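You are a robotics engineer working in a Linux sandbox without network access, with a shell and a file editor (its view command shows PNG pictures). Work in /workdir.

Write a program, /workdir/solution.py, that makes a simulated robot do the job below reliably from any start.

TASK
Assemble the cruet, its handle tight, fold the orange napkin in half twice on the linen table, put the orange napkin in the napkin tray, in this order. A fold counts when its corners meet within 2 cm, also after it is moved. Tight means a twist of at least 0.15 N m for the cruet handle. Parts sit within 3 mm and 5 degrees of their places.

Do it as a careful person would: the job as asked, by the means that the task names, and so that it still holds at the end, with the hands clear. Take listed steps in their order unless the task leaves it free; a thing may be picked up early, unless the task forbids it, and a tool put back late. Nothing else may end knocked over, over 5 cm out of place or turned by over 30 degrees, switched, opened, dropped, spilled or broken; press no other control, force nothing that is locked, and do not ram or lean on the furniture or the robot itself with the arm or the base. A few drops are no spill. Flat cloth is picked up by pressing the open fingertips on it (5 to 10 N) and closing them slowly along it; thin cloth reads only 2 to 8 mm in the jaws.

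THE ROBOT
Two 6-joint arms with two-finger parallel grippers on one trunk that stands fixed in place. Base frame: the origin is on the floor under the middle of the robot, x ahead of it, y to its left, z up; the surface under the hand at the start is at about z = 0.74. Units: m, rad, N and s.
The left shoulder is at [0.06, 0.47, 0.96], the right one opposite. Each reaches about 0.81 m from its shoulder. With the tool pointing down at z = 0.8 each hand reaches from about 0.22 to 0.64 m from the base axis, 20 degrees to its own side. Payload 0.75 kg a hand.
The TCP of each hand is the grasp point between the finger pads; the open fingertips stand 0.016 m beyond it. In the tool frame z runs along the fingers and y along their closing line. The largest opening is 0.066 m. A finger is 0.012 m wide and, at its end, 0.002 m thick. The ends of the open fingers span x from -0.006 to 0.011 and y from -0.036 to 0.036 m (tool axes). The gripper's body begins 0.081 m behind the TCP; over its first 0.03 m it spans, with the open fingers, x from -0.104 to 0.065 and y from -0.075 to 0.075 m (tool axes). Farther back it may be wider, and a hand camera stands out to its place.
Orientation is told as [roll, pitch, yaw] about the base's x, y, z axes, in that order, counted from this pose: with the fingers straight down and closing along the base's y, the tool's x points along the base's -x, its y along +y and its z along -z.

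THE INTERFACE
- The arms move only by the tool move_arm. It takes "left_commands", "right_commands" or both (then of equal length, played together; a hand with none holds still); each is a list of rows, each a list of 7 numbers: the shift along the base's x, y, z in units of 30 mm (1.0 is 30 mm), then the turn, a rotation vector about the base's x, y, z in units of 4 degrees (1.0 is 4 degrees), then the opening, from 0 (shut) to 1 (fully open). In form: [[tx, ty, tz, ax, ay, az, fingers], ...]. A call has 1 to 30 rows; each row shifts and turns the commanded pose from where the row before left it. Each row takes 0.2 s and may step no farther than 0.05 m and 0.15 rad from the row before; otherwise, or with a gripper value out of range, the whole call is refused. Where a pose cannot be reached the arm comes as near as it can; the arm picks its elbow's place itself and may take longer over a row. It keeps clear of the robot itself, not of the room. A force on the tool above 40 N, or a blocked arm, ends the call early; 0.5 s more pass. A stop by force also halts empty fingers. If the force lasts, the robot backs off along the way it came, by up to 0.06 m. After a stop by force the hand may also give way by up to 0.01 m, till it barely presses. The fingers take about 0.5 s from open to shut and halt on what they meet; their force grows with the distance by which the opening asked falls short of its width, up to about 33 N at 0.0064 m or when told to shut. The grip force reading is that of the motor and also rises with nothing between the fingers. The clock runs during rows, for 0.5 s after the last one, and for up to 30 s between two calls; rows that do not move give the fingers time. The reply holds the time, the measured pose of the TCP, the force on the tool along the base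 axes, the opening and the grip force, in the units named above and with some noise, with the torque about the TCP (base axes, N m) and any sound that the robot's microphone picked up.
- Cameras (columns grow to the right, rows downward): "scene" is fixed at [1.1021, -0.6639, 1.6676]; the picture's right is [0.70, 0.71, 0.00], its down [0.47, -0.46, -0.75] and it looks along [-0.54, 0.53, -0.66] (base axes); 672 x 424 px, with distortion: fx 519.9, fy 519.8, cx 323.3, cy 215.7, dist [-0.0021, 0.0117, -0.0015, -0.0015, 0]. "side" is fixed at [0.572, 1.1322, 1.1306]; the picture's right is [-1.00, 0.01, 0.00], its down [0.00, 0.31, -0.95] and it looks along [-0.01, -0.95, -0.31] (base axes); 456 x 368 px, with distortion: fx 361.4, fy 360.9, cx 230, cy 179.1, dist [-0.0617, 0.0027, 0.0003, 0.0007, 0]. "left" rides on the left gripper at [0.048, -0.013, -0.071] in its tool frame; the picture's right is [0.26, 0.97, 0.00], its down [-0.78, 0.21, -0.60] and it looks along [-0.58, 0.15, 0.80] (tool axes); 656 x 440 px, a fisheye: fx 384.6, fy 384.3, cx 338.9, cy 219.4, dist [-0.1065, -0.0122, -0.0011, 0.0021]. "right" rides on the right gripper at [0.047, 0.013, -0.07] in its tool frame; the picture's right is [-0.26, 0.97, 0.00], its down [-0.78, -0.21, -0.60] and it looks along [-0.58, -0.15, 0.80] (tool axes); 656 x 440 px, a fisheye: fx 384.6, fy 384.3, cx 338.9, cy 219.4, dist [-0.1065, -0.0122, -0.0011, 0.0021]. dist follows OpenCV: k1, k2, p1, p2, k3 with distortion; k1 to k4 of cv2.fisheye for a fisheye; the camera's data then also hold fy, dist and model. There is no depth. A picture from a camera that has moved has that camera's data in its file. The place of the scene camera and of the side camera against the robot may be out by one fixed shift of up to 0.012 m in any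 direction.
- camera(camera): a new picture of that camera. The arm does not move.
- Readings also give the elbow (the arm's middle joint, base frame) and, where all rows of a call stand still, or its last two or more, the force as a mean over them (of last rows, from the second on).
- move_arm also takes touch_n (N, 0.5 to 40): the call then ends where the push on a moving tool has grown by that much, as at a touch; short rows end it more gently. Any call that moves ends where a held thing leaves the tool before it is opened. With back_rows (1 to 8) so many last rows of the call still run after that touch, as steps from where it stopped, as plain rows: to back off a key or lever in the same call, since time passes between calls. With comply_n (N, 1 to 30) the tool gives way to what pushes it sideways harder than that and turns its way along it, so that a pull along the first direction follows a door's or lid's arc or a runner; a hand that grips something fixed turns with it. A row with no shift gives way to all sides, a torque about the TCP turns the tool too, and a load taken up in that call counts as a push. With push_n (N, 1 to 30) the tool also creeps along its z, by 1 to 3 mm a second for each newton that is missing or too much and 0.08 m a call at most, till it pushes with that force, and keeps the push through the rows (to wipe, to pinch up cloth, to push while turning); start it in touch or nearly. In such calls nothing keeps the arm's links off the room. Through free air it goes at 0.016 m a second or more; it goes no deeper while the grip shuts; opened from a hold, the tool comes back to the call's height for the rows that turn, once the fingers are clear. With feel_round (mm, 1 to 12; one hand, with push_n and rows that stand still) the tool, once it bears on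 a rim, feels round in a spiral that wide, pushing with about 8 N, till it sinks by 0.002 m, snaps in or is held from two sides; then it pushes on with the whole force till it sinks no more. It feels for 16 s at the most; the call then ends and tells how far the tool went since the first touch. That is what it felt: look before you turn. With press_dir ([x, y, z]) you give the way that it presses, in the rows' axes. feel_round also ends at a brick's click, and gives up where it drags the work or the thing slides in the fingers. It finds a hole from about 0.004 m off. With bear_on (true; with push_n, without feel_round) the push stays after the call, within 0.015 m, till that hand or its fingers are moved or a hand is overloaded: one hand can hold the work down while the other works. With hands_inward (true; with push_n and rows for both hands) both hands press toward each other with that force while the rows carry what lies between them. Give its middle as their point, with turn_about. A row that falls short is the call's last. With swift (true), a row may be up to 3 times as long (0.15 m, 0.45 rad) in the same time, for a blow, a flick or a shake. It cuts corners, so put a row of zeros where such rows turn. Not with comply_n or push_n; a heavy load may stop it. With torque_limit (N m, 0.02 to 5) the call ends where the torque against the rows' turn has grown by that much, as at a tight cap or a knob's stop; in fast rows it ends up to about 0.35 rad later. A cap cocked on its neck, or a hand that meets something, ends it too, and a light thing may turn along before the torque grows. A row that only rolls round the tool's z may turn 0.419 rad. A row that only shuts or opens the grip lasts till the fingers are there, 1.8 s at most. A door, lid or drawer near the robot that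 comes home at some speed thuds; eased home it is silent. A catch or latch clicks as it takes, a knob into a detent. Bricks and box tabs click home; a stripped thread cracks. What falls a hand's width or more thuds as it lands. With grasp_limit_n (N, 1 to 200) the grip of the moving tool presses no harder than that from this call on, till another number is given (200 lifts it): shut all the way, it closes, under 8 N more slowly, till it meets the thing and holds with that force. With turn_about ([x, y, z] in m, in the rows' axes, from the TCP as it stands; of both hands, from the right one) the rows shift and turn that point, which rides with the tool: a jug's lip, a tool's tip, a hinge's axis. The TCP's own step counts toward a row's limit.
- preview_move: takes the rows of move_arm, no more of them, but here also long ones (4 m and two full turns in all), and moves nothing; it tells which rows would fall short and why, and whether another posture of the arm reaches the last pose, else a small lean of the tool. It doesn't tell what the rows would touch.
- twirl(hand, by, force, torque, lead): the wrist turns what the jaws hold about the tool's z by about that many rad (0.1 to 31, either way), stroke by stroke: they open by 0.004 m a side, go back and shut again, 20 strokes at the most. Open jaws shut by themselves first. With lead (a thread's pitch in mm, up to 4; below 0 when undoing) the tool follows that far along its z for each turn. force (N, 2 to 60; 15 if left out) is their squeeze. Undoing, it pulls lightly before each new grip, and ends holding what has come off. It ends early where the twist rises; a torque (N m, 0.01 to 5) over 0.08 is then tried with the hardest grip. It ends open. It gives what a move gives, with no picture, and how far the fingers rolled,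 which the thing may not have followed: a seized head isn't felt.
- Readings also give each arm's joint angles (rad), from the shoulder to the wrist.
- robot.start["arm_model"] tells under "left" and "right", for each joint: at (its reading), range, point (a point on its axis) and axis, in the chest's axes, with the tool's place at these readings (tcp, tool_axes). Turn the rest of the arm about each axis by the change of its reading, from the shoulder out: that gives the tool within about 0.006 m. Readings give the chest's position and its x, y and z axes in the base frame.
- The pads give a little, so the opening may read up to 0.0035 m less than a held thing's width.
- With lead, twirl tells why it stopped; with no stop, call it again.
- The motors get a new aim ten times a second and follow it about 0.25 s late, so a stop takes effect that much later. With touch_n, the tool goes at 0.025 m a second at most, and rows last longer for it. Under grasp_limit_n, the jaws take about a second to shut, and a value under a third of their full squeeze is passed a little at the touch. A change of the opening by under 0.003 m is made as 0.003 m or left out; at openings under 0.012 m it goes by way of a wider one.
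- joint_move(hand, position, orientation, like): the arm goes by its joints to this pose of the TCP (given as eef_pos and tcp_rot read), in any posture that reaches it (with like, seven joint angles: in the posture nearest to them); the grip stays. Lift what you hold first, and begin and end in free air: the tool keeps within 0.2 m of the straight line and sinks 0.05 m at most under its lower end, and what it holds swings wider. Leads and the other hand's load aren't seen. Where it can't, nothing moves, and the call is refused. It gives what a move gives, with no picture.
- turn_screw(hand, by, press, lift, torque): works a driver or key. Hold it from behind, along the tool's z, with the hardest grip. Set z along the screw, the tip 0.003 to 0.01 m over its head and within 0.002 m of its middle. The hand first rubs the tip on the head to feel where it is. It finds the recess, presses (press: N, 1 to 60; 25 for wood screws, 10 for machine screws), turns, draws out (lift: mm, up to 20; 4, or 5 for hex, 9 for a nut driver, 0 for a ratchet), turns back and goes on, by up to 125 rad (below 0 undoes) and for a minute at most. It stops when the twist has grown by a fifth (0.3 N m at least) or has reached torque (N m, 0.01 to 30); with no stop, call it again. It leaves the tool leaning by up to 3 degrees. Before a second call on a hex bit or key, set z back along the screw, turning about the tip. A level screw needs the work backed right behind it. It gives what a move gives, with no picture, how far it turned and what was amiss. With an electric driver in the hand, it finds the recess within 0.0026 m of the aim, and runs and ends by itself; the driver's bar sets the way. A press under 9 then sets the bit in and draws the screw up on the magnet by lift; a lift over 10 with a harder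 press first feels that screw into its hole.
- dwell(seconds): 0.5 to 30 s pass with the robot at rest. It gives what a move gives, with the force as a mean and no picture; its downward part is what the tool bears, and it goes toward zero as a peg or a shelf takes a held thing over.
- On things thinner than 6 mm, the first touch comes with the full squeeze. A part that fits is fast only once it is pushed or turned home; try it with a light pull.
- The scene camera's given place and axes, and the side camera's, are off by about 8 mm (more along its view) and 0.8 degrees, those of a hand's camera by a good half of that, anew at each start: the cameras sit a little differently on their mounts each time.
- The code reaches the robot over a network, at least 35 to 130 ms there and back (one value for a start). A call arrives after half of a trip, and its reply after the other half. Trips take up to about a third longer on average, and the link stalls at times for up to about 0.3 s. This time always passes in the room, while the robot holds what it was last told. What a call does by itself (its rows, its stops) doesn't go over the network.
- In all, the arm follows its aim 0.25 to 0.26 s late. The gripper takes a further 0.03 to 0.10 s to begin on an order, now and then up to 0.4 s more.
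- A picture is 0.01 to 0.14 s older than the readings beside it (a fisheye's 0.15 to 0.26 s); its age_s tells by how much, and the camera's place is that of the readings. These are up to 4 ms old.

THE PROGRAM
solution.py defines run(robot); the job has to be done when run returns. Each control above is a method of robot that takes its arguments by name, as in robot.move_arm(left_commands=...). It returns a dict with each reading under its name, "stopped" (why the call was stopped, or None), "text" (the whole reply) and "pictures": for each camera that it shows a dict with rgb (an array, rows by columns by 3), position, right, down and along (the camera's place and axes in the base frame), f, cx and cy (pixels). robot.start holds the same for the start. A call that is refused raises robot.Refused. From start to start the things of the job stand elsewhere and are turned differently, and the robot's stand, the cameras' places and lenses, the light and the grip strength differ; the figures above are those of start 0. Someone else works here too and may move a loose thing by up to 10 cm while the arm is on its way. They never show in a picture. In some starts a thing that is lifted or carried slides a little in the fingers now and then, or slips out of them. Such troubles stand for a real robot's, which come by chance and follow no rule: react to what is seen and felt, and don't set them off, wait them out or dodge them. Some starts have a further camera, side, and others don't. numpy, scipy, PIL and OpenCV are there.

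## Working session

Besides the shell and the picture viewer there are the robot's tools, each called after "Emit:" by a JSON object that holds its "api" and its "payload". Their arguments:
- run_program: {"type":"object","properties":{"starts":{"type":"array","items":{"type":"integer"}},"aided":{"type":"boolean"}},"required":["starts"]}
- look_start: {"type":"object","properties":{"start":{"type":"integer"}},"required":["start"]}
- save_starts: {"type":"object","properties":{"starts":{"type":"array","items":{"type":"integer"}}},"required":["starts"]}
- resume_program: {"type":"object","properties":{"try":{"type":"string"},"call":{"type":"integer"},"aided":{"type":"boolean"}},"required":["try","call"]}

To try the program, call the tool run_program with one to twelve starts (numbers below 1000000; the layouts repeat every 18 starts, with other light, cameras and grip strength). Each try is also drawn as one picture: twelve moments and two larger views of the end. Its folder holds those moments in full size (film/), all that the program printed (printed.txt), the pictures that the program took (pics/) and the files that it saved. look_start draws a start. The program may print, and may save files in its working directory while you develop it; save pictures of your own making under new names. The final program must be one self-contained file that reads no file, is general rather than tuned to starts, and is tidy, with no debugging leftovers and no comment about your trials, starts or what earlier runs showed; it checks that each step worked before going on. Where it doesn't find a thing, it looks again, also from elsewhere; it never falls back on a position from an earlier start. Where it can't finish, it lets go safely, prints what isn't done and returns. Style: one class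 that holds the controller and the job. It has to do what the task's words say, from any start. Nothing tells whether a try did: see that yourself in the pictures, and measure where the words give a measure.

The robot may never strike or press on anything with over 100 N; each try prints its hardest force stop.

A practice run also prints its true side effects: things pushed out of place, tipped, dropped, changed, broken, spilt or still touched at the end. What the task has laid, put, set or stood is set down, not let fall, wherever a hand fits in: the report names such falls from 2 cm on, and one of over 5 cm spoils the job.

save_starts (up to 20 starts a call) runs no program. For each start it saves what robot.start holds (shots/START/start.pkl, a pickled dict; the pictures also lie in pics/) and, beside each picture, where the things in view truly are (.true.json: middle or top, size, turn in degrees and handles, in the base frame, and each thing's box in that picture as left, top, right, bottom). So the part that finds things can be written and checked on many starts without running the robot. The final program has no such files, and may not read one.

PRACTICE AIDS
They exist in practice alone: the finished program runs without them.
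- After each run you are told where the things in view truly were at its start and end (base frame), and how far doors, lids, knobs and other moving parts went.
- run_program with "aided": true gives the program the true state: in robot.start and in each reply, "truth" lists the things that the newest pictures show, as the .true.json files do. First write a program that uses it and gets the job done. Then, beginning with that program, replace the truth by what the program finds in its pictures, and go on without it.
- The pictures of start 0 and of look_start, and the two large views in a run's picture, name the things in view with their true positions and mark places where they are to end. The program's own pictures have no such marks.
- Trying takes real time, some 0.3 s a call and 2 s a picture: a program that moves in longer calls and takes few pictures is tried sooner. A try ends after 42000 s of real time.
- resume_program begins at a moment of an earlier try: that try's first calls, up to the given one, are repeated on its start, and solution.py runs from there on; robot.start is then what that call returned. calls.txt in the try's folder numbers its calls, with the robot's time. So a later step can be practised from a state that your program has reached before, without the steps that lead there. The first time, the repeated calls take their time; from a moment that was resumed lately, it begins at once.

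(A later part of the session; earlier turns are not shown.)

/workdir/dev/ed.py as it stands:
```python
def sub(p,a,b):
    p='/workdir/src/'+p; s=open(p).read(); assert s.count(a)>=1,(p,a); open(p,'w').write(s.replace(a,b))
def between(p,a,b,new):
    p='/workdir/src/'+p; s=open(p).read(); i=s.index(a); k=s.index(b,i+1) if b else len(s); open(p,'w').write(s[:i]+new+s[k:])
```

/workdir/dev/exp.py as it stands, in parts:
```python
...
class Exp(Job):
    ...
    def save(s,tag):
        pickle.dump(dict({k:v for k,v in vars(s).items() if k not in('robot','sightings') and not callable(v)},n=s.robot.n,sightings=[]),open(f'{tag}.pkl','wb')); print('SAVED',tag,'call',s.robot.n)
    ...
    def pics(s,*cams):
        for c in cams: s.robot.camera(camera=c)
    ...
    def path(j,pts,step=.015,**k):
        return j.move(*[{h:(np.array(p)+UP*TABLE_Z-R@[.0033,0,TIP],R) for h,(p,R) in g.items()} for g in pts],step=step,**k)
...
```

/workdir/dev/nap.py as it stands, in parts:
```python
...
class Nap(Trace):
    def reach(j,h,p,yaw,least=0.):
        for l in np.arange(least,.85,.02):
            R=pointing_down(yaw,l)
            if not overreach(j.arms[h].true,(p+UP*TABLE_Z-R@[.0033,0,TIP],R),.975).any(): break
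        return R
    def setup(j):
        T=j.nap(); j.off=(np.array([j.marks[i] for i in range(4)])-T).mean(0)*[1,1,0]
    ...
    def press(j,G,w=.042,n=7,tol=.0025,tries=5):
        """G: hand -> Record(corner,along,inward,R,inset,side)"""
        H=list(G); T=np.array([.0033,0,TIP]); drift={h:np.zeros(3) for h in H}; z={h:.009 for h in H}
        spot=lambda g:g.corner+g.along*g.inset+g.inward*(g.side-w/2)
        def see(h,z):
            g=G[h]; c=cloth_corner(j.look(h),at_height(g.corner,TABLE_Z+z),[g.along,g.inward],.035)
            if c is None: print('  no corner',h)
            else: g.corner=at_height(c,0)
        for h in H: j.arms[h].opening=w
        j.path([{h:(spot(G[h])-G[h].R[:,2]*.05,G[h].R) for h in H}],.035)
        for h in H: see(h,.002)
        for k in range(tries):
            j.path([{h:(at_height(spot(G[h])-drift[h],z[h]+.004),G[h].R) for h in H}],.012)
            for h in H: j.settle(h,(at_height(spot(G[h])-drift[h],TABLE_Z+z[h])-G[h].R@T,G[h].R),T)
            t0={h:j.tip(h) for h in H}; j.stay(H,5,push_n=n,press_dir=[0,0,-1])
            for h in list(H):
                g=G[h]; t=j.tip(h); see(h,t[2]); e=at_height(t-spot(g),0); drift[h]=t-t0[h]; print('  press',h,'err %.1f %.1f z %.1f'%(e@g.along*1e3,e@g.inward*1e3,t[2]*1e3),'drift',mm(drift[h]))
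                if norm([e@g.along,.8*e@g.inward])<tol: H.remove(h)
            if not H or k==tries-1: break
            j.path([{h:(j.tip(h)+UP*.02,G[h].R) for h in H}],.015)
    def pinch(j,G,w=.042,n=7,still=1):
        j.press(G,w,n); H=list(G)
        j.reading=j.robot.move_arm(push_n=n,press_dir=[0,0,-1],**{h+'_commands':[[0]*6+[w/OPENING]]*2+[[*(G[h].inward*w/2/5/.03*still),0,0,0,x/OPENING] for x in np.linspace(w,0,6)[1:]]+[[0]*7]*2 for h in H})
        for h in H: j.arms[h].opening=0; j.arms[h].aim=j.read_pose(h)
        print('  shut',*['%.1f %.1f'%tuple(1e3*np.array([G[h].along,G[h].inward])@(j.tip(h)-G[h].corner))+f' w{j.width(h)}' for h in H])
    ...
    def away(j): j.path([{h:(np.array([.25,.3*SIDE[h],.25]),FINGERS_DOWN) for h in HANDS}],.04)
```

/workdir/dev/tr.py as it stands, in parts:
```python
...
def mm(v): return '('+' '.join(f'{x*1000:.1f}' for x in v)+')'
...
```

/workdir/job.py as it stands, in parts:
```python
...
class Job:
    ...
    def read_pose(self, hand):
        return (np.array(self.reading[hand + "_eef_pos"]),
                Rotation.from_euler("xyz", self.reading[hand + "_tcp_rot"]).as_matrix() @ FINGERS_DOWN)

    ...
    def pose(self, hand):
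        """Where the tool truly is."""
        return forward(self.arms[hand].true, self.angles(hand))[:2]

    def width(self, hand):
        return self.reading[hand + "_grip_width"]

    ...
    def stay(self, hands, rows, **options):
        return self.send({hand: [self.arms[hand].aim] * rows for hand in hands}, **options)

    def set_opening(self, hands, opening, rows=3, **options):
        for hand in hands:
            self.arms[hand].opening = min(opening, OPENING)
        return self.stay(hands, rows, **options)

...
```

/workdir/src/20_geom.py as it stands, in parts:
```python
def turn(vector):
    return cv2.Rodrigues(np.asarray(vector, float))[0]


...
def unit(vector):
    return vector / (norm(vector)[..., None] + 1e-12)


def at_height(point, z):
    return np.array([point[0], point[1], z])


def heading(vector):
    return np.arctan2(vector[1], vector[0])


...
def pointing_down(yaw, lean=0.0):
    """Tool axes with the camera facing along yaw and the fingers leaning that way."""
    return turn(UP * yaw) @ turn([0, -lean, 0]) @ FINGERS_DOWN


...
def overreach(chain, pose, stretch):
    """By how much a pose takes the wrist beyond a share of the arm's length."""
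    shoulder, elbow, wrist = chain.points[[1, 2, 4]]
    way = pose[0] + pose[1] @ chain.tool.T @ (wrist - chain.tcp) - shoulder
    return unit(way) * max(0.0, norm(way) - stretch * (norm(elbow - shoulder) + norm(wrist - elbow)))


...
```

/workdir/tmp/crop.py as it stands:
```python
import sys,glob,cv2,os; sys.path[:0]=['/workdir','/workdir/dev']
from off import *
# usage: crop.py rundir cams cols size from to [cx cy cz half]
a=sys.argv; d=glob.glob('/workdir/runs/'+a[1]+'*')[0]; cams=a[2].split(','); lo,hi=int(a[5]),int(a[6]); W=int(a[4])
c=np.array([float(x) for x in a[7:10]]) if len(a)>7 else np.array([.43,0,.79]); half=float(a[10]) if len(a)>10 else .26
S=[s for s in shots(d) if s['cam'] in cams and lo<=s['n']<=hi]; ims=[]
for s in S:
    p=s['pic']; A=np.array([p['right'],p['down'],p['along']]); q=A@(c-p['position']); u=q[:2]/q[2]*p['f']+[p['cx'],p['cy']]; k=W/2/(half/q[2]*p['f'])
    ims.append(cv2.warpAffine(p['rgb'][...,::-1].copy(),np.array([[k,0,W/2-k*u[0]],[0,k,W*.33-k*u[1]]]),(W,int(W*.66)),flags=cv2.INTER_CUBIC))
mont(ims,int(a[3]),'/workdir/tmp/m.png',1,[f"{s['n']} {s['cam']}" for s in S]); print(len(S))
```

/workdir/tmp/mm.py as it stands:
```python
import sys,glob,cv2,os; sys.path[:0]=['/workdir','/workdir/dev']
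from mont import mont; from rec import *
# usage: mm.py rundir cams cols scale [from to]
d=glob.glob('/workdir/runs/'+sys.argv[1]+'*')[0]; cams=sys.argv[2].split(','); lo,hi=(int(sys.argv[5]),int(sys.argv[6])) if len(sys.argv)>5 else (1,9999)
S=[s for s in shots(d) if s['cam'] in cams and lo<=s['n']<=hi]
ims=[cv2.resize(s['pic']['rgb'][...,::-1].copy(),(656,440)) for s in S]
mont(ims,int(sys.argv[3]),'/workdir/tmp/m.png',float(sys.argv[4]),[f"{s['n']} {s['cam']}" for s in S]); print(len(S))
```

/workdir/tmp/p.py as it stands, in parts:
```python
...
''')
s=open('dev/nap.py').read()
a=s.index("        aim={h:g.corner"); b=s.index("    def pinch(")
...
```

View /workdir/start0/pics/000_scene.png

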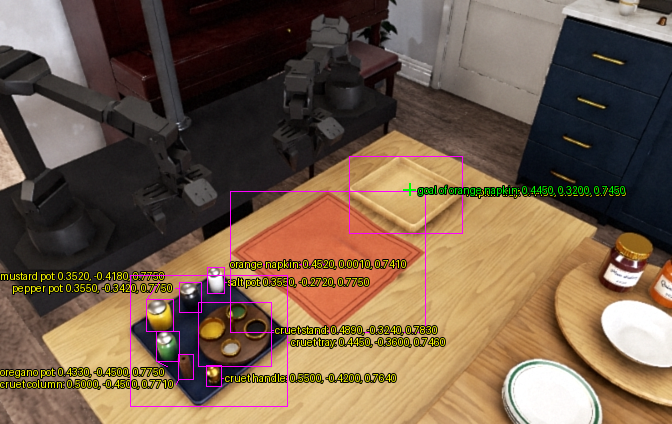

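```bash
cd /workdir
cat > dev/hang.py <<'EOF'
from nap import *
class Hang(Nap):
    def nip(j,G,w=.044,n=7):
        """G: hand -> (spot,R)"""
        H=list(G)
        for h in H: j.arms[h].opening=w
        j.path([{h:(at_height(p,.12),R) for h,(p,R) in G.items()}],.04); j.path([{h:(at_height(p,z),R) for h,(p,R) in G.items()} for z in(.04,.006)],.012)
        j.stay(H,6,push_n=n,press_dir=[0,0,-1]); print('  at',*[mm(j.tip(h)-G[h][0]) for h in H]); j.pics(*H); A=j.C('pressed')
        j.reading=j.robot.move_arm(push_n=n,press_dir=[0,0,-1],**{h+'_commands':[[0]*6+[x/OPENING] for x in np.linspace(w,0,7)]+[[0]*7]*2 for h in H})
        for h in H: j.arms[h].opening=0; j.arms[h].aim=j.read_pose(h)
        print('  shut',*[mm(j.tip(h)-G[h][0])+f' w{j.width(h)}' for h in H]); j.pics(*H); print('  drawn',((j.C('shut')-A)*1e3)[:,:2].round().tolist())
    def gaps(j,l):
        C=j.C(l); print('  GAPS',l,*[f'{a}{b}:'+mm((C[a]-C[b])[:2]) for a,b in((0,3),(1,2),(0,1),(3,2))]); return C
    def hang2_one(j,width=.172):
        C=j.C(); u=unit(C[3]+C[0]-C[2]-C[1]); v=np.cross(u,UP); c=C.mean(0)+v*width/2; R=pointing_down(heading(v),.25); h='left'
        R=j.reach(h,c,heading(v)); j.nip({h:(c,R)})
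        j.path([{h:(c+UP*z,R)} for z in(.04,.1)],.012); j.pics('side',h); j.gaps('half')
        j.path([{h:(c+UP*.2,R)}],.015); j.pics('side',h); j.gaps('hang')
        j.path([{h:(c+u*k+UP*z,R)} for k,z in((.02,.16),(.07,.12),(.12,.07))],.015); j.pics('side'); j.gaps('mid')
        j.path([{h:(c+u*k+UP*z,R)} for k,z in((.17,.03),(.2,.012))],.015); j.pics('side',h); j.gaps('down')
        j.set_opening([h],.03); j.pics(h); j.path([{h:(c+u*.2+UP*.12,R)}],.02); j.pics('side',h); j.gaps('done')
EOF
cat > solution.py <<'EOF'
import sys; sys.path[:0]=['/workdir/dev']
from hang import *
def run(robot):
    j=Hang(robot,'025_start0/fold1'); j.path([{'right':(np.array([.25,-.3,.25]),FINGERS_DOWN)}],.04); j.hang2_one()
EOF
cat tmp/both.sh tmp/pk.py tmp/zz.py; sed -n '/^def pointing_down/,/^def forward/p' src/20_geom.py
```

```text
#!/bin/bash
# both.sh RUN from [cx cy cz half]
cd /workdir; r=$1; f=$2; shift; shift; cat runs/${r}*/out.txt | sed 's/np.float64//g;s/F\[[^]]*\] //g' | grep -v "!!.*napkin" | sed "s/{.top_z.: //;s/.lies_open.: //" | cut -c1-200
python3 tmp/mm.py $r left,right,side 5 .4 $f 999 >/dev/null; cp tmp/m.png tmp/m2.png; python3 tmp/crop.py $r scene 5 262 $f 999 "$@" > /dev/null; python3 -c "
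import cv2,numpy as np
cv2.imwrite('tmp/m.png',np.vstack([cv2.imread('tmp/m2.png'),cv2.imread('tmp/m.png')]))"
import sys,glob,cv2; sys.path[:0]=['/workdir','/workdir/dev']
from mont import mont; from rec import *
# pk.py cols scale run:call,call ...
ims,L=[],[]
for a in sys.argv[3:]:
    r,ns=a.split(':'); S={s['n']:s for s in shots(glob.glob('/workdir/runs/'+r)[0])}
    for n in ns.split(','): ims.append(cv2.resize(S[int(n)]['pic']['rgb'][...,::-1].copy(),(656,440))); L.append(r+' '+n)
mont(ims,int(sys.argv[1]),'/workdir/tmp/m.png',float(sys.argv[2]),L)
import sys,glob,cv2; sys.path[:0]=['/workdir','/workdir/dev']
from off import *
# zz.py cols size  run:call:x,y,z(mm, z above table):half ...
W=int(sys.argv[2]); ims=[];L=[]; cache={}
for a in sys.argv[3:]:
    r,n,c,half=a.split(':'); d=glob.glob('/workdir/runs/'+r+'*')[0]
    if d not in cache: cache[d]={s['n']:s for s in shots(d)}
    p=cache[d][int(n)]['pic']; c=np.array([float(x) for x in c.split(',')])/1000+[0,0,.74]
    v=Record(place=np.array(p['position']),axes=np.array([p['right'],p['down'],p['along']]).T,dist=np.array(p['dist']),fisheye=p.get('model')=='fisheye',focal=p['f'],centre=np.array([p['cx'],p['cy']]))
    u=project(v,c); k=W/2/(float(half)/1000/norm(c-v.place)*p['f'])
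    ims.append(cv2.warpAffine(p['rgb'][...,::-1].copy(),np.array([[k,0,W/2-k*u[0]],[0,k,W*.37-k*u[1]]]),(W,int(W*.75)),flags=cv2.INTER_CUBIC)); L.append(r+' '+n)
mont(ims,int(sys.argv[1]),'/workdir/tmp/m.png',1,L)
def pointing_down(yaw, lean=0.0):
    """Tool axes with the camera facing along yaw and the fingers leaning that way."""
    return turn(UP * yaw) @ turn([0, -lean, 0]) @ FINGERS_DOWN


def viewpoint(target, height, yaw, back):
    """A tool pose at a height over the table from which the hand's camera sees a target."""
    return at_height(target - back * bearing(yaw), TABLE_Z + height), pointing_down(yaw)


def forward(chain, angles):
```

Emit:
{"api": "resume_program", "payload": {"try": "025_start0", "call": 48, "aided": true}}

```text
start 0: the program ran to its end; ended at 94 s after 31 calls; force stops 0; side effects: none; picture: runs/030_start0/film.png
truly, at the start (base frame, m): salt pot middle [0.355, -0.272, 0.775], turned -90.0 degrees; pepper pot middle [0.355, -0.342, 0.775], turned -90.0 degrees; oregano pot middle [0.433, -0.45, 0.775], turned -90.0 degrees; mustard pot middle [0.352, -0.418, 0.775], turned -90.0 degrees; cruet column middle [0.5, -0.45, 0.771], turned -90.0 degrees; cruet handle middle [0.55, -0.42, 0.764], turned -90.0 degrees; orange napkin middle [0.452, 0.001, 0.741], its own corners [[0.273, 0.178, 0.741], [0.278, -0.178, 0.741], [0.629, -0.172, 0.741], [0.625, 0.174, 0.741]], 98% lying open; linen table top [0.545, -0.02, 0.74], turned -90.0 degrees; napkin tray top [0.445, 0.32, 0.745], turned -90.0 degrees; cruet tray middle [0.445, -0.36, 0.746], turned -90.0 degrees; cruet stand middle [0.489, -0.324, 0.783], turned -90.0 degrees; napkin tray middle [0.445, 0.32, 0.755], turned -90.0 degrees
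truly, at the end (base frame, m): salt pot middle [0.355, -0.272, 0.775], turned -90.0 degrees; pepper pot middle [0.355, -0.342, 0.775], turned -90.0 degrees; oregano pot middle [0.433, -0.45, 0.775], turned -90.0 degrees; mustard pot middle [0.352, -0.418, 0.775], turned -90.0 degrees; cruet column middle [0.5, -0.45, 0.771], turned -90.0 degrees; cruet handle middle [0.55, -0.42, 0.764], turned -90.0 degrees; orange napkin middle [0.385, 0.058, 0.75], its own corners [[0.336, 0.041, 0.748], [0.327, 0.005, 0.747], [0.305, -0.13, 0.741], [0.388, 0.177, 0.741]], 30% lying open; linen table top [0.545, -0.02, 0.74], turned -90.0 degrees; napkin tray top [0.445, 0.32, 0.745], turned -90.0 degrees; napkin tray middle [0.445, 0.32, 0.755], turned -90.0 degrees; cruet tray middle [0.445, -0.36, 0.746], turned -90.0 degrees; cruet stand middle [0.489, -0.324, 0.783], turned -90.0 degrees
```

```bash
cd /workdir; tmp/both.sh 030_start0 48
```

```text
   napkin  [[308, 124, 2], [314, -209, 2], [312, -222, 1], [312, 131, 1]] 0.754, 0.51}
  at (2.5 7.6 0.9)
   napkin pressed [[309, 122, 1], [314, -209, 2], [312, -222, 1], [312, 129, 1]] 0.754, 0.51}
  shut (2.8 4.8 0.7) w0.0061
   napkin shut [[302, 100, 1], [313, -200, 1], [313, -218, 1], [312, 127, 1]] 0.772, 0.48}
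  drawn [[-7.0, -22.0], [-1.0, 9.0], [1.0, 4.0], [0.0, -2.0]]
   napkin half [[284, 0, 1], [303, -154, 1], [313, -218, 1], [313, 127, 1]] 0.856, 0.4}
  GAPS half 03:(-29.0 -127.0) 12:(-10.0 64.0) 01:(-19.0 154.0) 32:(0.0 345.0)
   napkin hang [[332, -38, 41], [320, -43, 21], [330, -203, 1], [389, 140, 1]] 0.952, 0.21}
  GAPS hang 03:(-57.0 -178.0) 12:(-10.0 160.0) 01:(12.0 5.0) 32:(59.0 343.0)
   napkin mid [[335, -19, 16], [340, -59, 2], [330, -203, 1], [389, 141, 1]] 0.822, 0.28}
  GAPS mid 03:(-54.0 -160.0) 12:(10.0 144.0) 01:(-5.0 40.0) 32:(59.0 344.0)
   napkin down [[336, 43, 6], [327, 7, 7], [306, -128, 1], [388, 177, 1]] 0.778, 0.3}
  GAPS down 03:(-52.0 -134.0) 12:(21.0 135.0) 01:(9.0 36.0) 32:(82.0 305.0)
   napkin done [[336, 41, 8], [327, 5, 7], [305, -130, 1], [388, 177, 1]] 0.779, 0.3}
  GAPS done 03:(-52.0 -136.0) 12:(22.0 135.0) 01:(9.0 36.0) 32:(83.0 307.0)
```

View /workdir/tmp/m.png

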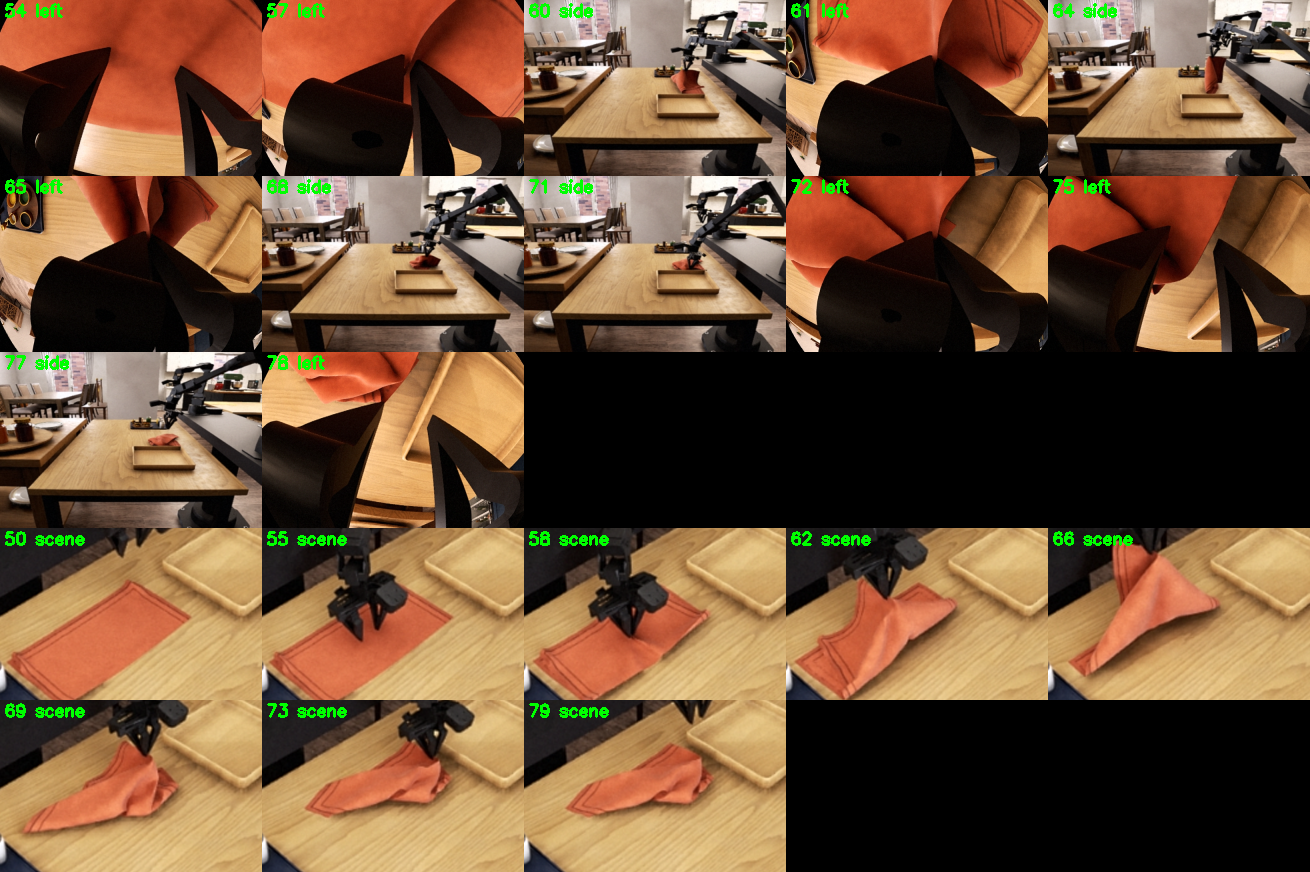

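```bash
cd /workdir
cat >> dev/hang.py <<'EOF'
    def scoop(j,G,w=.042,n=7,side=.036,still=1):
        """G: hand -> (edge point, inward, R)"""
        H=list(G); S={h:e+i*(side-w/2) for h,(e,i,R) in G.items()}
        for h in H: j.arms[h].opening=w
        j.path([{h:(at_height(S[h],.12),G[h][2]) for h in H}],.04); j.path([{h:(at_height(S[h],z),G[h][2]) for h in H} for z in(.04,.006)],.012)
        j.stay(H,6,push_n=n,press_dir=[0,0,-1]); print('  at',*[mm(j.tip(h)-S[h]) for h in H]); j.pics(*H); A=j.C('pressed')
        j.reading=j.robot.move_arm(push_n=n,press_dir=[0,0,-1],**{h+'_commands':[[0]*6+[w/OPENING]]+[[*(G[h][1]*w/2/5/.03*still),0,0,0,x/OPENING] for x in np.linspace(w,0,6)[1:]]+[[0]*7]*2 for h in H})
        for h in H: j.arms[h].opening=0; j.arms[h].aim=j.read_pose(h)
        print('  shut',*[mm(j.tip(h)-G[h][0])+f' w{j.width(h)}' for h in H]); j.pics(*H); print('  drawn',((j.C('shut')-A)*1e3)[:,:2].round().tolist())
    def hang1(j,across=True):
        C=j.C(); u=unit(C[3]+C[2]-C[0]-C[1]); v=np.cross(UP,u); M=dict(left=(C[0]+C[3])/2,right=(C[1]+C[2])/2)
        if across: R={h:pointing_down(heading(u)) for h in HANDS}; j.scoop({h:(M[h],-v*SIDE[h],R[h]) for h in HANDS})
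        else: R={h:pointing_down(heading(-v*SIDE[h])) for h in HANDS}; j.nip({h:(M[h]-v*SIDE[h]*.01,R[h]) for h in HANDS})
        P={h:at_height(j.tip(h),0) for h in HANDS}
        def at(k,z,l=0): return {h:(P[h]+u*k+UP*z,turn(v*l)@R[h]) for h in HANDS}
        j.path([at(0,.05),at(.05,.2)],.015); j.pics('side',*HANDS); j.gaps('hang')
        j.path([at(.02,.16),at(-.03,.12,-.2)],.012); j.pics('side'); j.gaps('mid')
        j.path([at(-.08,.07,-.5),at(-.12,.035,-.65),at(-.15,.012,-.65)],.012); j.pics('side',*HANDS); j.gaps('down')
        j.set_opening(HANDS,.05 if across else .015); j.pics(*HANDS); j.path([at(-.18,.05,-.65),at(-.18,.12,-.3)],.02); j.pics('side',*HANDS); j.gaps('done'); j.save('fold1')
EOF
cat > solution.py <<'EOF'
import sys; sys.path[:0]=['/workdir/dev']
from hang import *
def run(robot):
    j=Hang(robot,'009_start0/survey'); j.setup(); j.hang1()
EOF
```

```text
(no output)
```

Emit:
{"api": "resume_program", "payload": {"try": "009_start0", "call": 25, "aided": true}}

```text
start 0: the program ran to its end; ended at 50 s after 33 calls; force stops 0; side effects: none; picture: runs/031_start0/film.png
truly, at the start (base frame, m): salt pot middle [0.355, -0.272, 0.775], turned -90.0 degrees; pepper pot middle [0.355, -0.342, 0.775], turned -90.0 degrees; oregano pot middle [0.433, -0.45, 0.775], turned -90.0 degrees; mustard pot middle [0.352, -0.418, 0.775], turned -90.0 degrees; cruet column middle [0.5, -0.45, 0.771], turned -90.0 degrees; cruet handle middle [0.55, -0.42, 0.764], turned -90.0 degrees; orange napkin middle [0.452, 0.001, 0.741], its own corners [[0.273, 0.178, 0.741], [0.278, -0.178, 0.741], [0.629, -0.172, 0.741], [0.625, 0.174, 0.741]], 98% lying open; linen table top [0.545, -0.02, 0.74], turned -90.0 degrees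; napkin tray top [0.445, 0.32, 0.745], turned -90.0 degrees; cruet tray middle [0.445, -0.36, 0.746], turned -90.0 degrees; cruet stand middle [0.489, -0.324, 0.783], turned -90.0 degrees; napkin tray middle [0.445, 0.32, 0.755], turned -90.0 degrees
truly, at the end (base frame, m): salt pot middle [0.355, -0.272, 0.775], turned -90.0 degrees; pepper pot middle [0.355, -0.342, 0.775], turned -90.0 degrees; oregano pot middle [0.433, -0.45, 0.775], turned -90.0 degrees; mustard pot middle [0.352, -0.418, 0.775], turned -90.0 degrees; cruet column middle [0.5, -0.45, 0.771], turned -90.0 degrees; cruet handle middle [0.55, -0.42, 0.764], turned -90.0 degrees; orange napkin middle [0.37, 0.006, 0.745], its own corners [[0.403, 0.196, 0.741], [0.423, -0.157, 0.741], [0.473, -0.176, 0.741], [0.461, 0.179, 0.741]], 51% lying open; linen table top [0.545, -0.02, 0.74], turned -90.0 degrees; napkin tray top [0.445, 0.32, 0.745], turned -90.0 degrees; napkin tray middle [0.445, 0.32, 0.755], turned -90.0 degrees; cruet tray middle [0.445, -0.36, 0.746], turned -90.0 degrees; cruet stand middle [0.489, -0.324, 0.783], turned -90.0 degrees
```

```bash
cd /workdir; tmp/both.sh 031_start0 25
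```

```text
   napkin  [[273, 178, 1], [278, -178, 1], [629, -172, 1], [625, 174, 1]] 0.752, 0.98}
   napkin  [[273, 178, 1], [278, -178, 1], [629, -172, 1], [625, 174, 1]] 0.752, 0.98}
  at (-1.1 -0.5 -1.9) (-1.6 1.5 1.6)
   napkin pressed [[274, 179, 1], [279, -178, 1], [629, -172, 1], [625, 174, 1]] 0.751, 0.97}
  shut (3.2 -28.6 -1.2) w0.0019 (3.5 29.5 1.7) w0.0018
   napkin shut [[297, 183, 1], [288, -175, 1], [629, -178, 1], [623, 177, 1]] 0.757, 0.92}
  drawn [[23.0, 4.0], [9.0, 3.0], [0.0, -6.0], [-2.0, 3.0]]
   napkin hang [[450, 190, 82], [496, -154, 59], [538, -174, 64], [515, 162, 61]] 0.954, 0.25}
  GAPS hang 03:(-65.0 28.0) 12:(-42.0 20.0) 01:(-46.0 344.0) 32:(-23.0 336.0)
   napkin mid [[417, 187, 1], [426, -155, 1], [486, -169, 1], [464, 155, 1]] 0.877, 0.34}
  GAPS mid 03:(-47.0 32.0) 12:(-60.0 14.0) 01:(-9.0 342.0) 32:(-22.0 324.0)
   napkin down [[400, 196, 1], [423, -157, 1], [462, -177, 1], [457, 180, 1]] 0.779, 0.5}
  GAPS down 03:(-57.0 16.0) 12:(-39.0 20.0) 01:(-23.0 353.0) 32:(-5.0 357.0)
  ** [54]  left hand out of reach, approached as far as the arm can: row 1 (row 1: the arm would meet the robot's body; short by 0.006 m and 0.0 rad)
   napkin done [[403, 196, 1], [423, -157, 1], [473, -176, 1], [461, 179, 1]] 0.764, 0.51}
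  GAPS done 03:(-58.0 17.0) 12:(-50.0 19.0) 01:(-20.0 353.0) 32:(-12.0 355.0)
SAVED fold1 call 58
```

View /workdir/tmp/m.png

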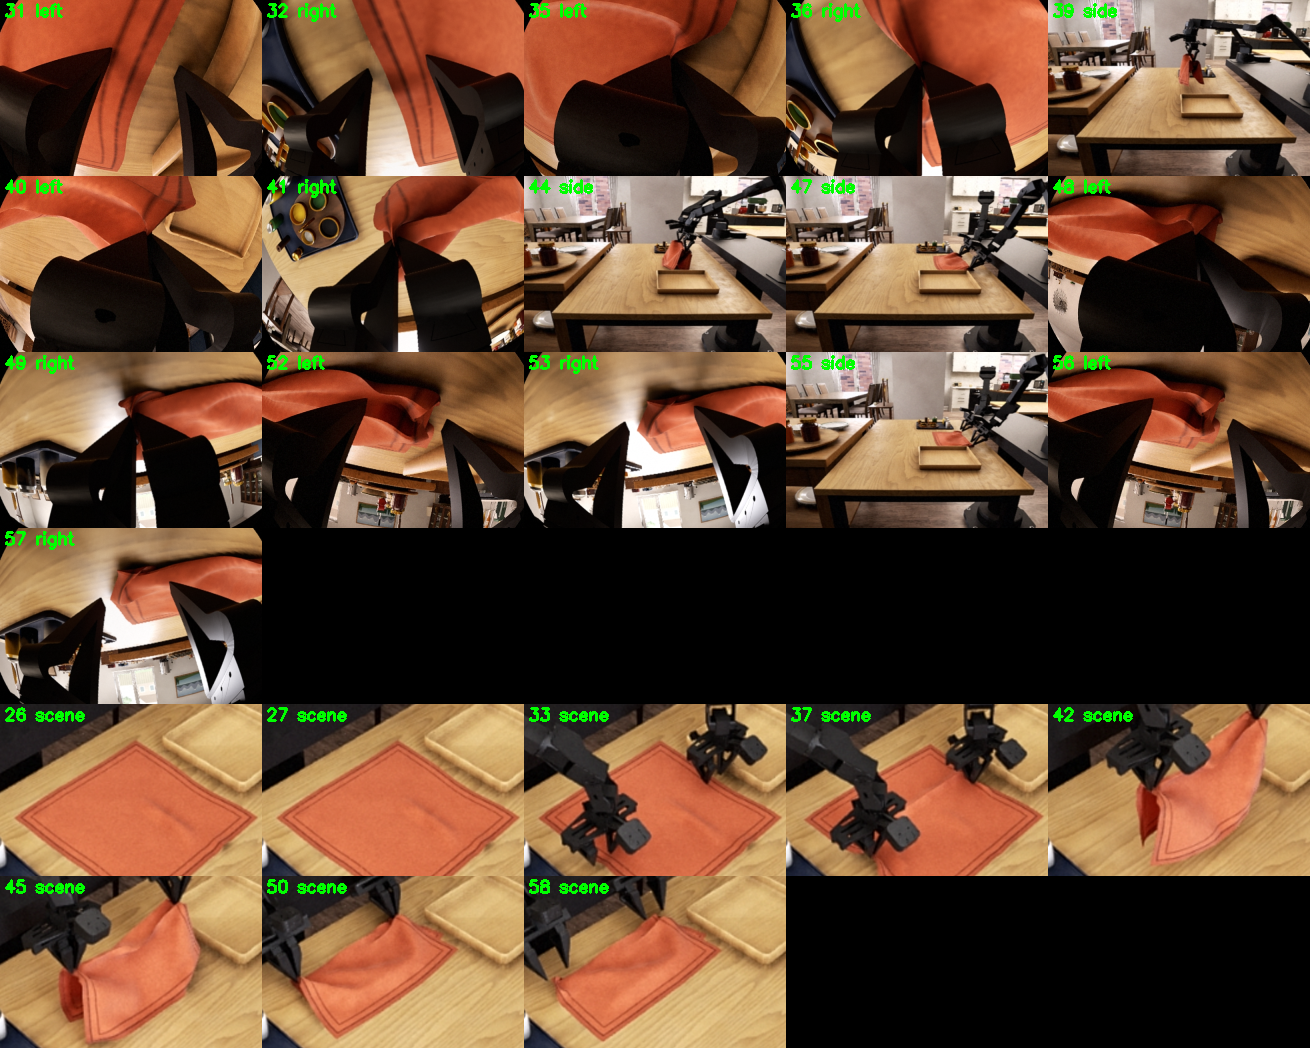

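```bash
cd /workdir
cat >> dev/hang.py <<'EOF'
    def grip_left_end(j,across,inset=.007,side=.036,width=.172):
        C=j.C(); u=unit(C[2]-C[3]); v=np.cross(UP,u); j.u,j.v=u,v; K=dict(right=C[3],left=C[3]+v*width); I=dict(right=v,left=-v)
        if across: G={h:Record(corner=K[h],along=I[h],inward=u,R=j.reach(h,K[h]+u*.015+UP*.03,heading(v),l),inset=inset+.003,side=side+.002) for h,l in zip(HANDS,(0,.6))}
        else: G={h:Record(corner=K[h],along=u,inward=I[h],R=j.reach(h,K[h]+I[h]*.02+UP*.05,heading(u*SIDE[h]),l),inset=inset+.003*(h=='right'),side=side) for h,l in zip(HANDS,(.7,.3))}
        j.path([{h:(G[h].corner+UP*.1+u*.02-I[h]*.01,G[h].R) for h in HANDS}],.04); j.pinch(G); j.G=G; j.across=across
        j.path([{h:(j.tip(h)+UP*.05+u*.01,G[h].R) for h in HANDS}],.012); j.pics(*HANDS); j.gaps('lift'); j.save('held')
    def flip(j,zr=.04,short=.01,back=.7,out=.0,opening=.06):
        u,v=j.u,j.v; c=(j.tip('left')+j.tip('right'))/2; half=(j.tip('left')-j.tip('right'))@v/2+.002
        def at(c,z,b):
            g={}
            for h in HANDS:
                p=at_height(c+SIDE[h]*half*v,z); R0=j.G[h].R; l0=np.arcsin(R0[:,2]@u)
                for l in np.arange(l0*(1-b)-back*b,.9,.02):
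                    R=turn(-v*(l-l0))@R0
                    if not overreach(j.arms[h].true,(p+UP*TABLE_Z-R@[.0033,0,TIP],R),.975).any(): break
                else: R=R0
                g[h]=p,R
            return g
        j.path([at(c+u*.04,.12,.1),at(c+u*.05,.215,.3)],.015); C=j.gaps('top'); j.pics('side')
        e=c+u*((C[2]-c)@u-short); e=e+v*((C[2]-e)@v+half+(.01 if j.across else .036)-out)
        j.path([at(e-u*k,z,b) for k,z,b in((.11,.15,.6),(.05,max(.1,zr),1),(0,zr,1))],.015)
        print('  w',j.width('left'),j.width('right'),'leans',[round(np.arcsin(j.pose(h)[1][:,2]@u),2) for h in HANDS],*[mm(j.tip(h)) for h in HANDS]); j.pics(*HANDS); j.gaps('down')
        j.set_opening(HANDS,opening); j.pics(*HANDS)
        j.path([at(e+u*.01,.1,1)],.02); j.pics(*HANDS); j.away(); j.gaps('fold2'); j.save('fold2')
def variant():
    import os
    n=int(open('/workdir/tmp/variant').read()); open('/workdir/tmp/variant','w').write(str(n+1)); return n
EOF
echo 0 > tmp/variant
cat > solution.py <<'EOF'
import sys; sys.path[:0]=['/workdir/dev']
from hang import *
def run(robot):
    j=Hang(robot,'025_start0/fold1'); j.grip_left_end(variant()==1); j.flip()
EOF
```

```text
(no output)
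```

Emit:
{"api": "resume_program", "payload": {"try": "025_start0", "call": 48, "aided": true}}

```text
start 0: the program ran to its end; ended at 149 s after 67 calls; force stops 0; side effects: none; picture: runs/032_start0/film.png
truly, at the start (base frame, m): salt pot middle [0.355, -0.272, 0.775], turned -90.0 degrees; pepper pot middle [0.355, -0.342, 0.775], turned -90.0 degrees; oregano pot middle [0.433, -0.45, 0.775], turned -90.0 degrees; mustard pot middle [0.352, -0.418, 0.775], turned -90.0 degrees; cruet column middle [0.5, -0.45, 0.771], turned -90.0 degrees; cruet handle middle [0.55, -0.42, 0.764], turned -90.0 degrees; orange napkin middle [0.452, 0.001, 0.741], its own corners [[0.273, 0.178, 0.741], [0.278, -0.178, 0.741], [0.629, -0.172, 0.741], [0.625, 0.174, 0.741]], 98% lying open; linen table top [0.545, -0.02, 0.74], turned -90.0 degrees; napkin tray top [0.445, 0.32, 0.745], turned -90.0 degrees; cruet tray middle [0.445, -0.36, 0.746], turned -90.0 degrees; cruet stand middle [0.489, -0.324, 0.783], turned -90.0 degrees; napkin tray middle [0.445, 0.32, 0.755], turned -90.0 degrees
truly, at the end (base frame, m): salt pot middle [0.355, -0.272, 0.775], turned -90.0 degrees; pepper pot middle [0.355, -0.342, 0.775], turned -90.0 degrees; oregano pot middle [0.433, -0.45, 0.775], turned -90.0 degrees; mustard pot middle [0.352, -0.418, 0.775], turned -90.0 degrees; cruet column middle [0.5, -0.45, 0.771], turned -90.0 degrees; cruet handle middle [0.55, -0.42, 0.764], turned -90.0 degrees; orange napkin middle [0.409, -0.075, 0.746], its own corners [[0.324, -0.111, 0.752], [0.312, -0.127, 0.741], [0.311, -0.138, 0.741], [0.482, -0.007, 0.763]], 23% lying open; linen table top [0.545, -0.02, 0.74], turned -90.0 degrees; napkin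 tray top [0.445, 0.32, 0.745], turned -90.0 degrees; napkin tray middle [0.445, 0.32, 0.755], turned -90.0 degrees; cruet tray middle [0.445, -0.36, 0.746], turned -90.0 degrees; cruet stand middle [0.489, -0.324, 0.783], turned -90.0 degrees
```

```bash
cd /workdir; cat tmp/variant; tmp/both.sh 032_start0 48
```

```text
1   napkin  [[308, 124, 2], [314, -209, 2], [312, -222, 1], [312, 131, 1]] 0.754, 0.51}
  press left err -11.9 3.6 z 2.4 drift (0.8 -0.3 -6.4)
  press right err 0.2 -1.0 z 3.8 drift (1.5 4.3 -5.2)
  press left err -4.7 0.2 z 4.2 drift (2.9 -2.4 -5.1)
  press left err 9.1 1.1 z 4.4 drift (3.3 -3.1 -3.2)
  press left err -5.6 -6.1 z 4.7 drift (3.1 -2.4 -3.7)
  press left err 15.8 5.0 z 4.2 drift (2.1 -2.8 -4.5)
  shut 25.0 27.9 w0.0074 5.0 31.5 w0.0018
   napkin lift [[340, 135, 53], [310, -202, 1], [310, -214, 1], [325, 141, 1]] 0.806, 0.47}
  GAPS lift 03:(15.0 -6.0) 12:(0.0 12.0) 01:(30.0 337.0) 32:(15.0 355.0)
SAVED held call 100
   napkin top [[339, 75, 216], [312, -126, 1], [311, -139, 1], [489, 87, 62]] 0.969, 0.3}
  GAPS top 03:(-150.0 -12.0) 12:(1.0 13.0) 01:(27.0 201.0) 32:(178.0 226.0)
  w 0.0074 0.0019 leans [(0.85), (-0.7)] (454.9 -128.9 33.6) (343.8 -127.3 40.3)
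   napkin down [[346, -115, 42], [312, -126, 1], [311, -138, 1], [482, -7, 23]] 0.793, 0.23}
  GAPS down 03:(-136.0 -108.0) 12:(1.0 12.0) 01:(34.0 11.0) 32:(171.0 131.0)
   napkin fold2 [[324, -111, 12], [312, -127, 1], [311, -138, 1], [482, -7, 23]] 0.783, 0.23}
  GAPS fold2 03:(-158.0 -104.0) 12:(1.0 11.0) 01:(12.0 16.0) 32:(171.0 131.0)
SAVED fold2 call 115
```

View /workdir/tmp/m.png

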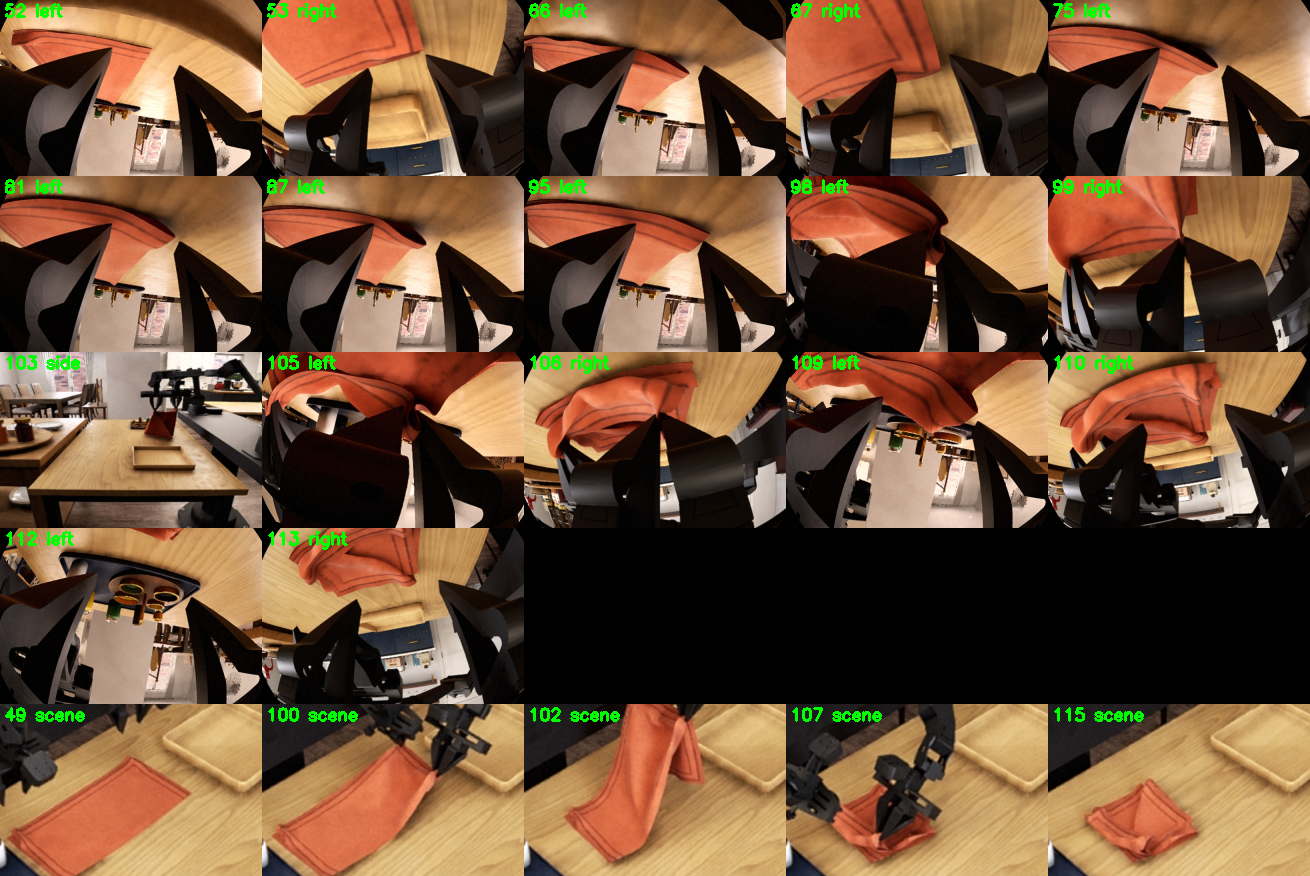

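```bash
cd /workdir
python3 - <<'EOF'
import sys; sys.path[:0]=['/workdir/dev']
from ed import *
sub('dev/nap.py',"g=G[h]; t=j.tip(h); see(h,t[2]); e=","g=G[h]; t=j.tip(h); e=")
sub('dev/nap.py',"j.press(G,w,n); H=list(G)","j.press(G,w,n); H=list(G); j.pics(*H)")
sub('dev/hang.py',"R=j.reach(h,K[h]+u*.015+UP*.03,heading(v),l),inset=inset+.003","R=turn(np.cross(u,UP)*tilt)@j.reach(h,K[h]+u*.015+UP*.03,heading(v),l),inset=inset+.003")
sub('dev/hang.py',"side=.036,width=.172):","side=.036,width=.172,tilt=.04):")
EOF
python3 -c "
import sys; sys.path[:0]=['/workdir/dev']
from hang import *
u=-Y; print('outer finger z',(turn(np.cross(u,UP)*.04)@(-u*.021))[2])"
cat > solution.py <<'EOF'
import sys; sys.path[:0]=['/workdir/dev']
from hang import *
def run(robot):
    j=Hang(robot,'025_start0/fold1'); j.grip_left_end(True,inset=.014,side=.034); j.flip()
EOF
```

```text
outer finger z -0.0008397760179193175Traceback (most recent call last):
  File "<stdin>", line 3, in <module>
  File "/workdir/dev/ed.py", line 2, in sub
    p='/workdir/src/'+p; s=open(p).read(); assert s.count(a)>=1,(p,a); open(p,'w').write(s.replace(a,b))
                           ~~~~^^^
FileNotFoundError: [Errno 2] No such file or directory: '/workdir/src/dev/nap.py'
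```

```bash
cd /workdir; python3 - <<'EOF'
import sys; sys.path[:0]=['/workdir/dev']
from ed import *
sub('../dev/nap.py',"g=G[h]; t=j.tip(h); see(h,t[2]); e=","g=G[h]; t=j.tip(h); e=")
sub('../dev/nap.py',"j.press(G,w,n); H=list(G)","j.press(G,w,n); H=list(G); j.pics(*H)")
sub('../dev/hang.py',"R=j.reach(h,K[h]+u*.015+UP*.03,heading(v),l),inset=inset+.003","R=turn(np.cross(u,UP)*tilt)@j.reach(h,K[h]+u*.015+UP*.03,heading(v),l),inset=inset+.003")
sub('../dev/hang.py',"side=.036,width=.172):","side=.036,width=.172,tilt=.04):")
EOF
```

```text
(no output)
```

Emit:
{"api": "resume_program", "payload": {"try": "025_start0", "call": 48, "aided": true}}

```text
start 0: the program ran to its end; ended at 181 s after 88 calls; force stops 0; side effects: none; picture: runs/033_start0/film.png
truly, at the start (base frame, m): salt pot middle [0.355, -0.272, 0.775], turned -90.0 degrees; pepper pot middle [0.355, -0.342, 0.775], turned -90.0 degrees; oregano pot middle [0.433, -0.45, 0.775], turned -90.0 degrees; mustard pot middle [0.352, -0.418, 0.775], turned -90.0 degrees; cruet column middle [0.5, -0.45, 0.771], turned -90.0 degrees; cruet handle middle [0.55, -0.42, 0.764], turned -90.0 degrees; orange napkin middle [0.452, 0.001, 0.741], its own corners [[0.273, 0.178, 0.741], [0.278, -0.178, 0.741], [0.629, -0.172, 0.741], [0.625, 0.174, 0.741]], 98% lying open; linen table top [0.545, -0.02, 0.74], turned -90.0 degrees; napkin tray top [0.445, 0.32, 0.745], turned -90.0 degrees; cruet tray middle [0.445, -0.36, 0.746], turned -90.0 degrees; cruet stand middle [0.489, -0.324, 0.783], turned -90.0 degrees; napkin tray middle [0.445, 0.32, 0.755], turned -90.0 degrees
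truly, at the end (base frame, m): salt pot middle [0.355, -0.272, 0.775], turned -90.0 degrees; pepper pot middle [0.355, -0.342, 0.775], turned -90.0 degrees; oregano pot middle [0.433, -0.45, 0.775], turned -90.0 degrees; mustard pot middle [0.352, -0.418, 0.775], turned -90.0 degrees; cruet column middle [0.5, -0.45, 0.771], turned -90.0 degrees; cruet handle middle [0.55, -0.42, 0.764], turned -90.0 degrees; orange napkin middle [0.369, -0.057, 0.747], its own corners [[0.257, -0.143, 0.746], [0.265, -0.102, 0.741], [0.322, -0.206, 0.741], [0.305, 0.131, 0.76]], 36% lying open; linen table top [0.545, -0.02, 0.74], turned -90.0 degrees; napkin tray top [0.445, 0.32, 0.745], turned -90.0 degrees; napkin tray middle [0.445, 0.32, 0.755], turned -90.0 degrees; cruet tray middle [0.445, -0.36, 0.746], turned -90.0 degrees; cruet stand middle [0.489, -0.324, 0.783], turned -90.0 degrees
```

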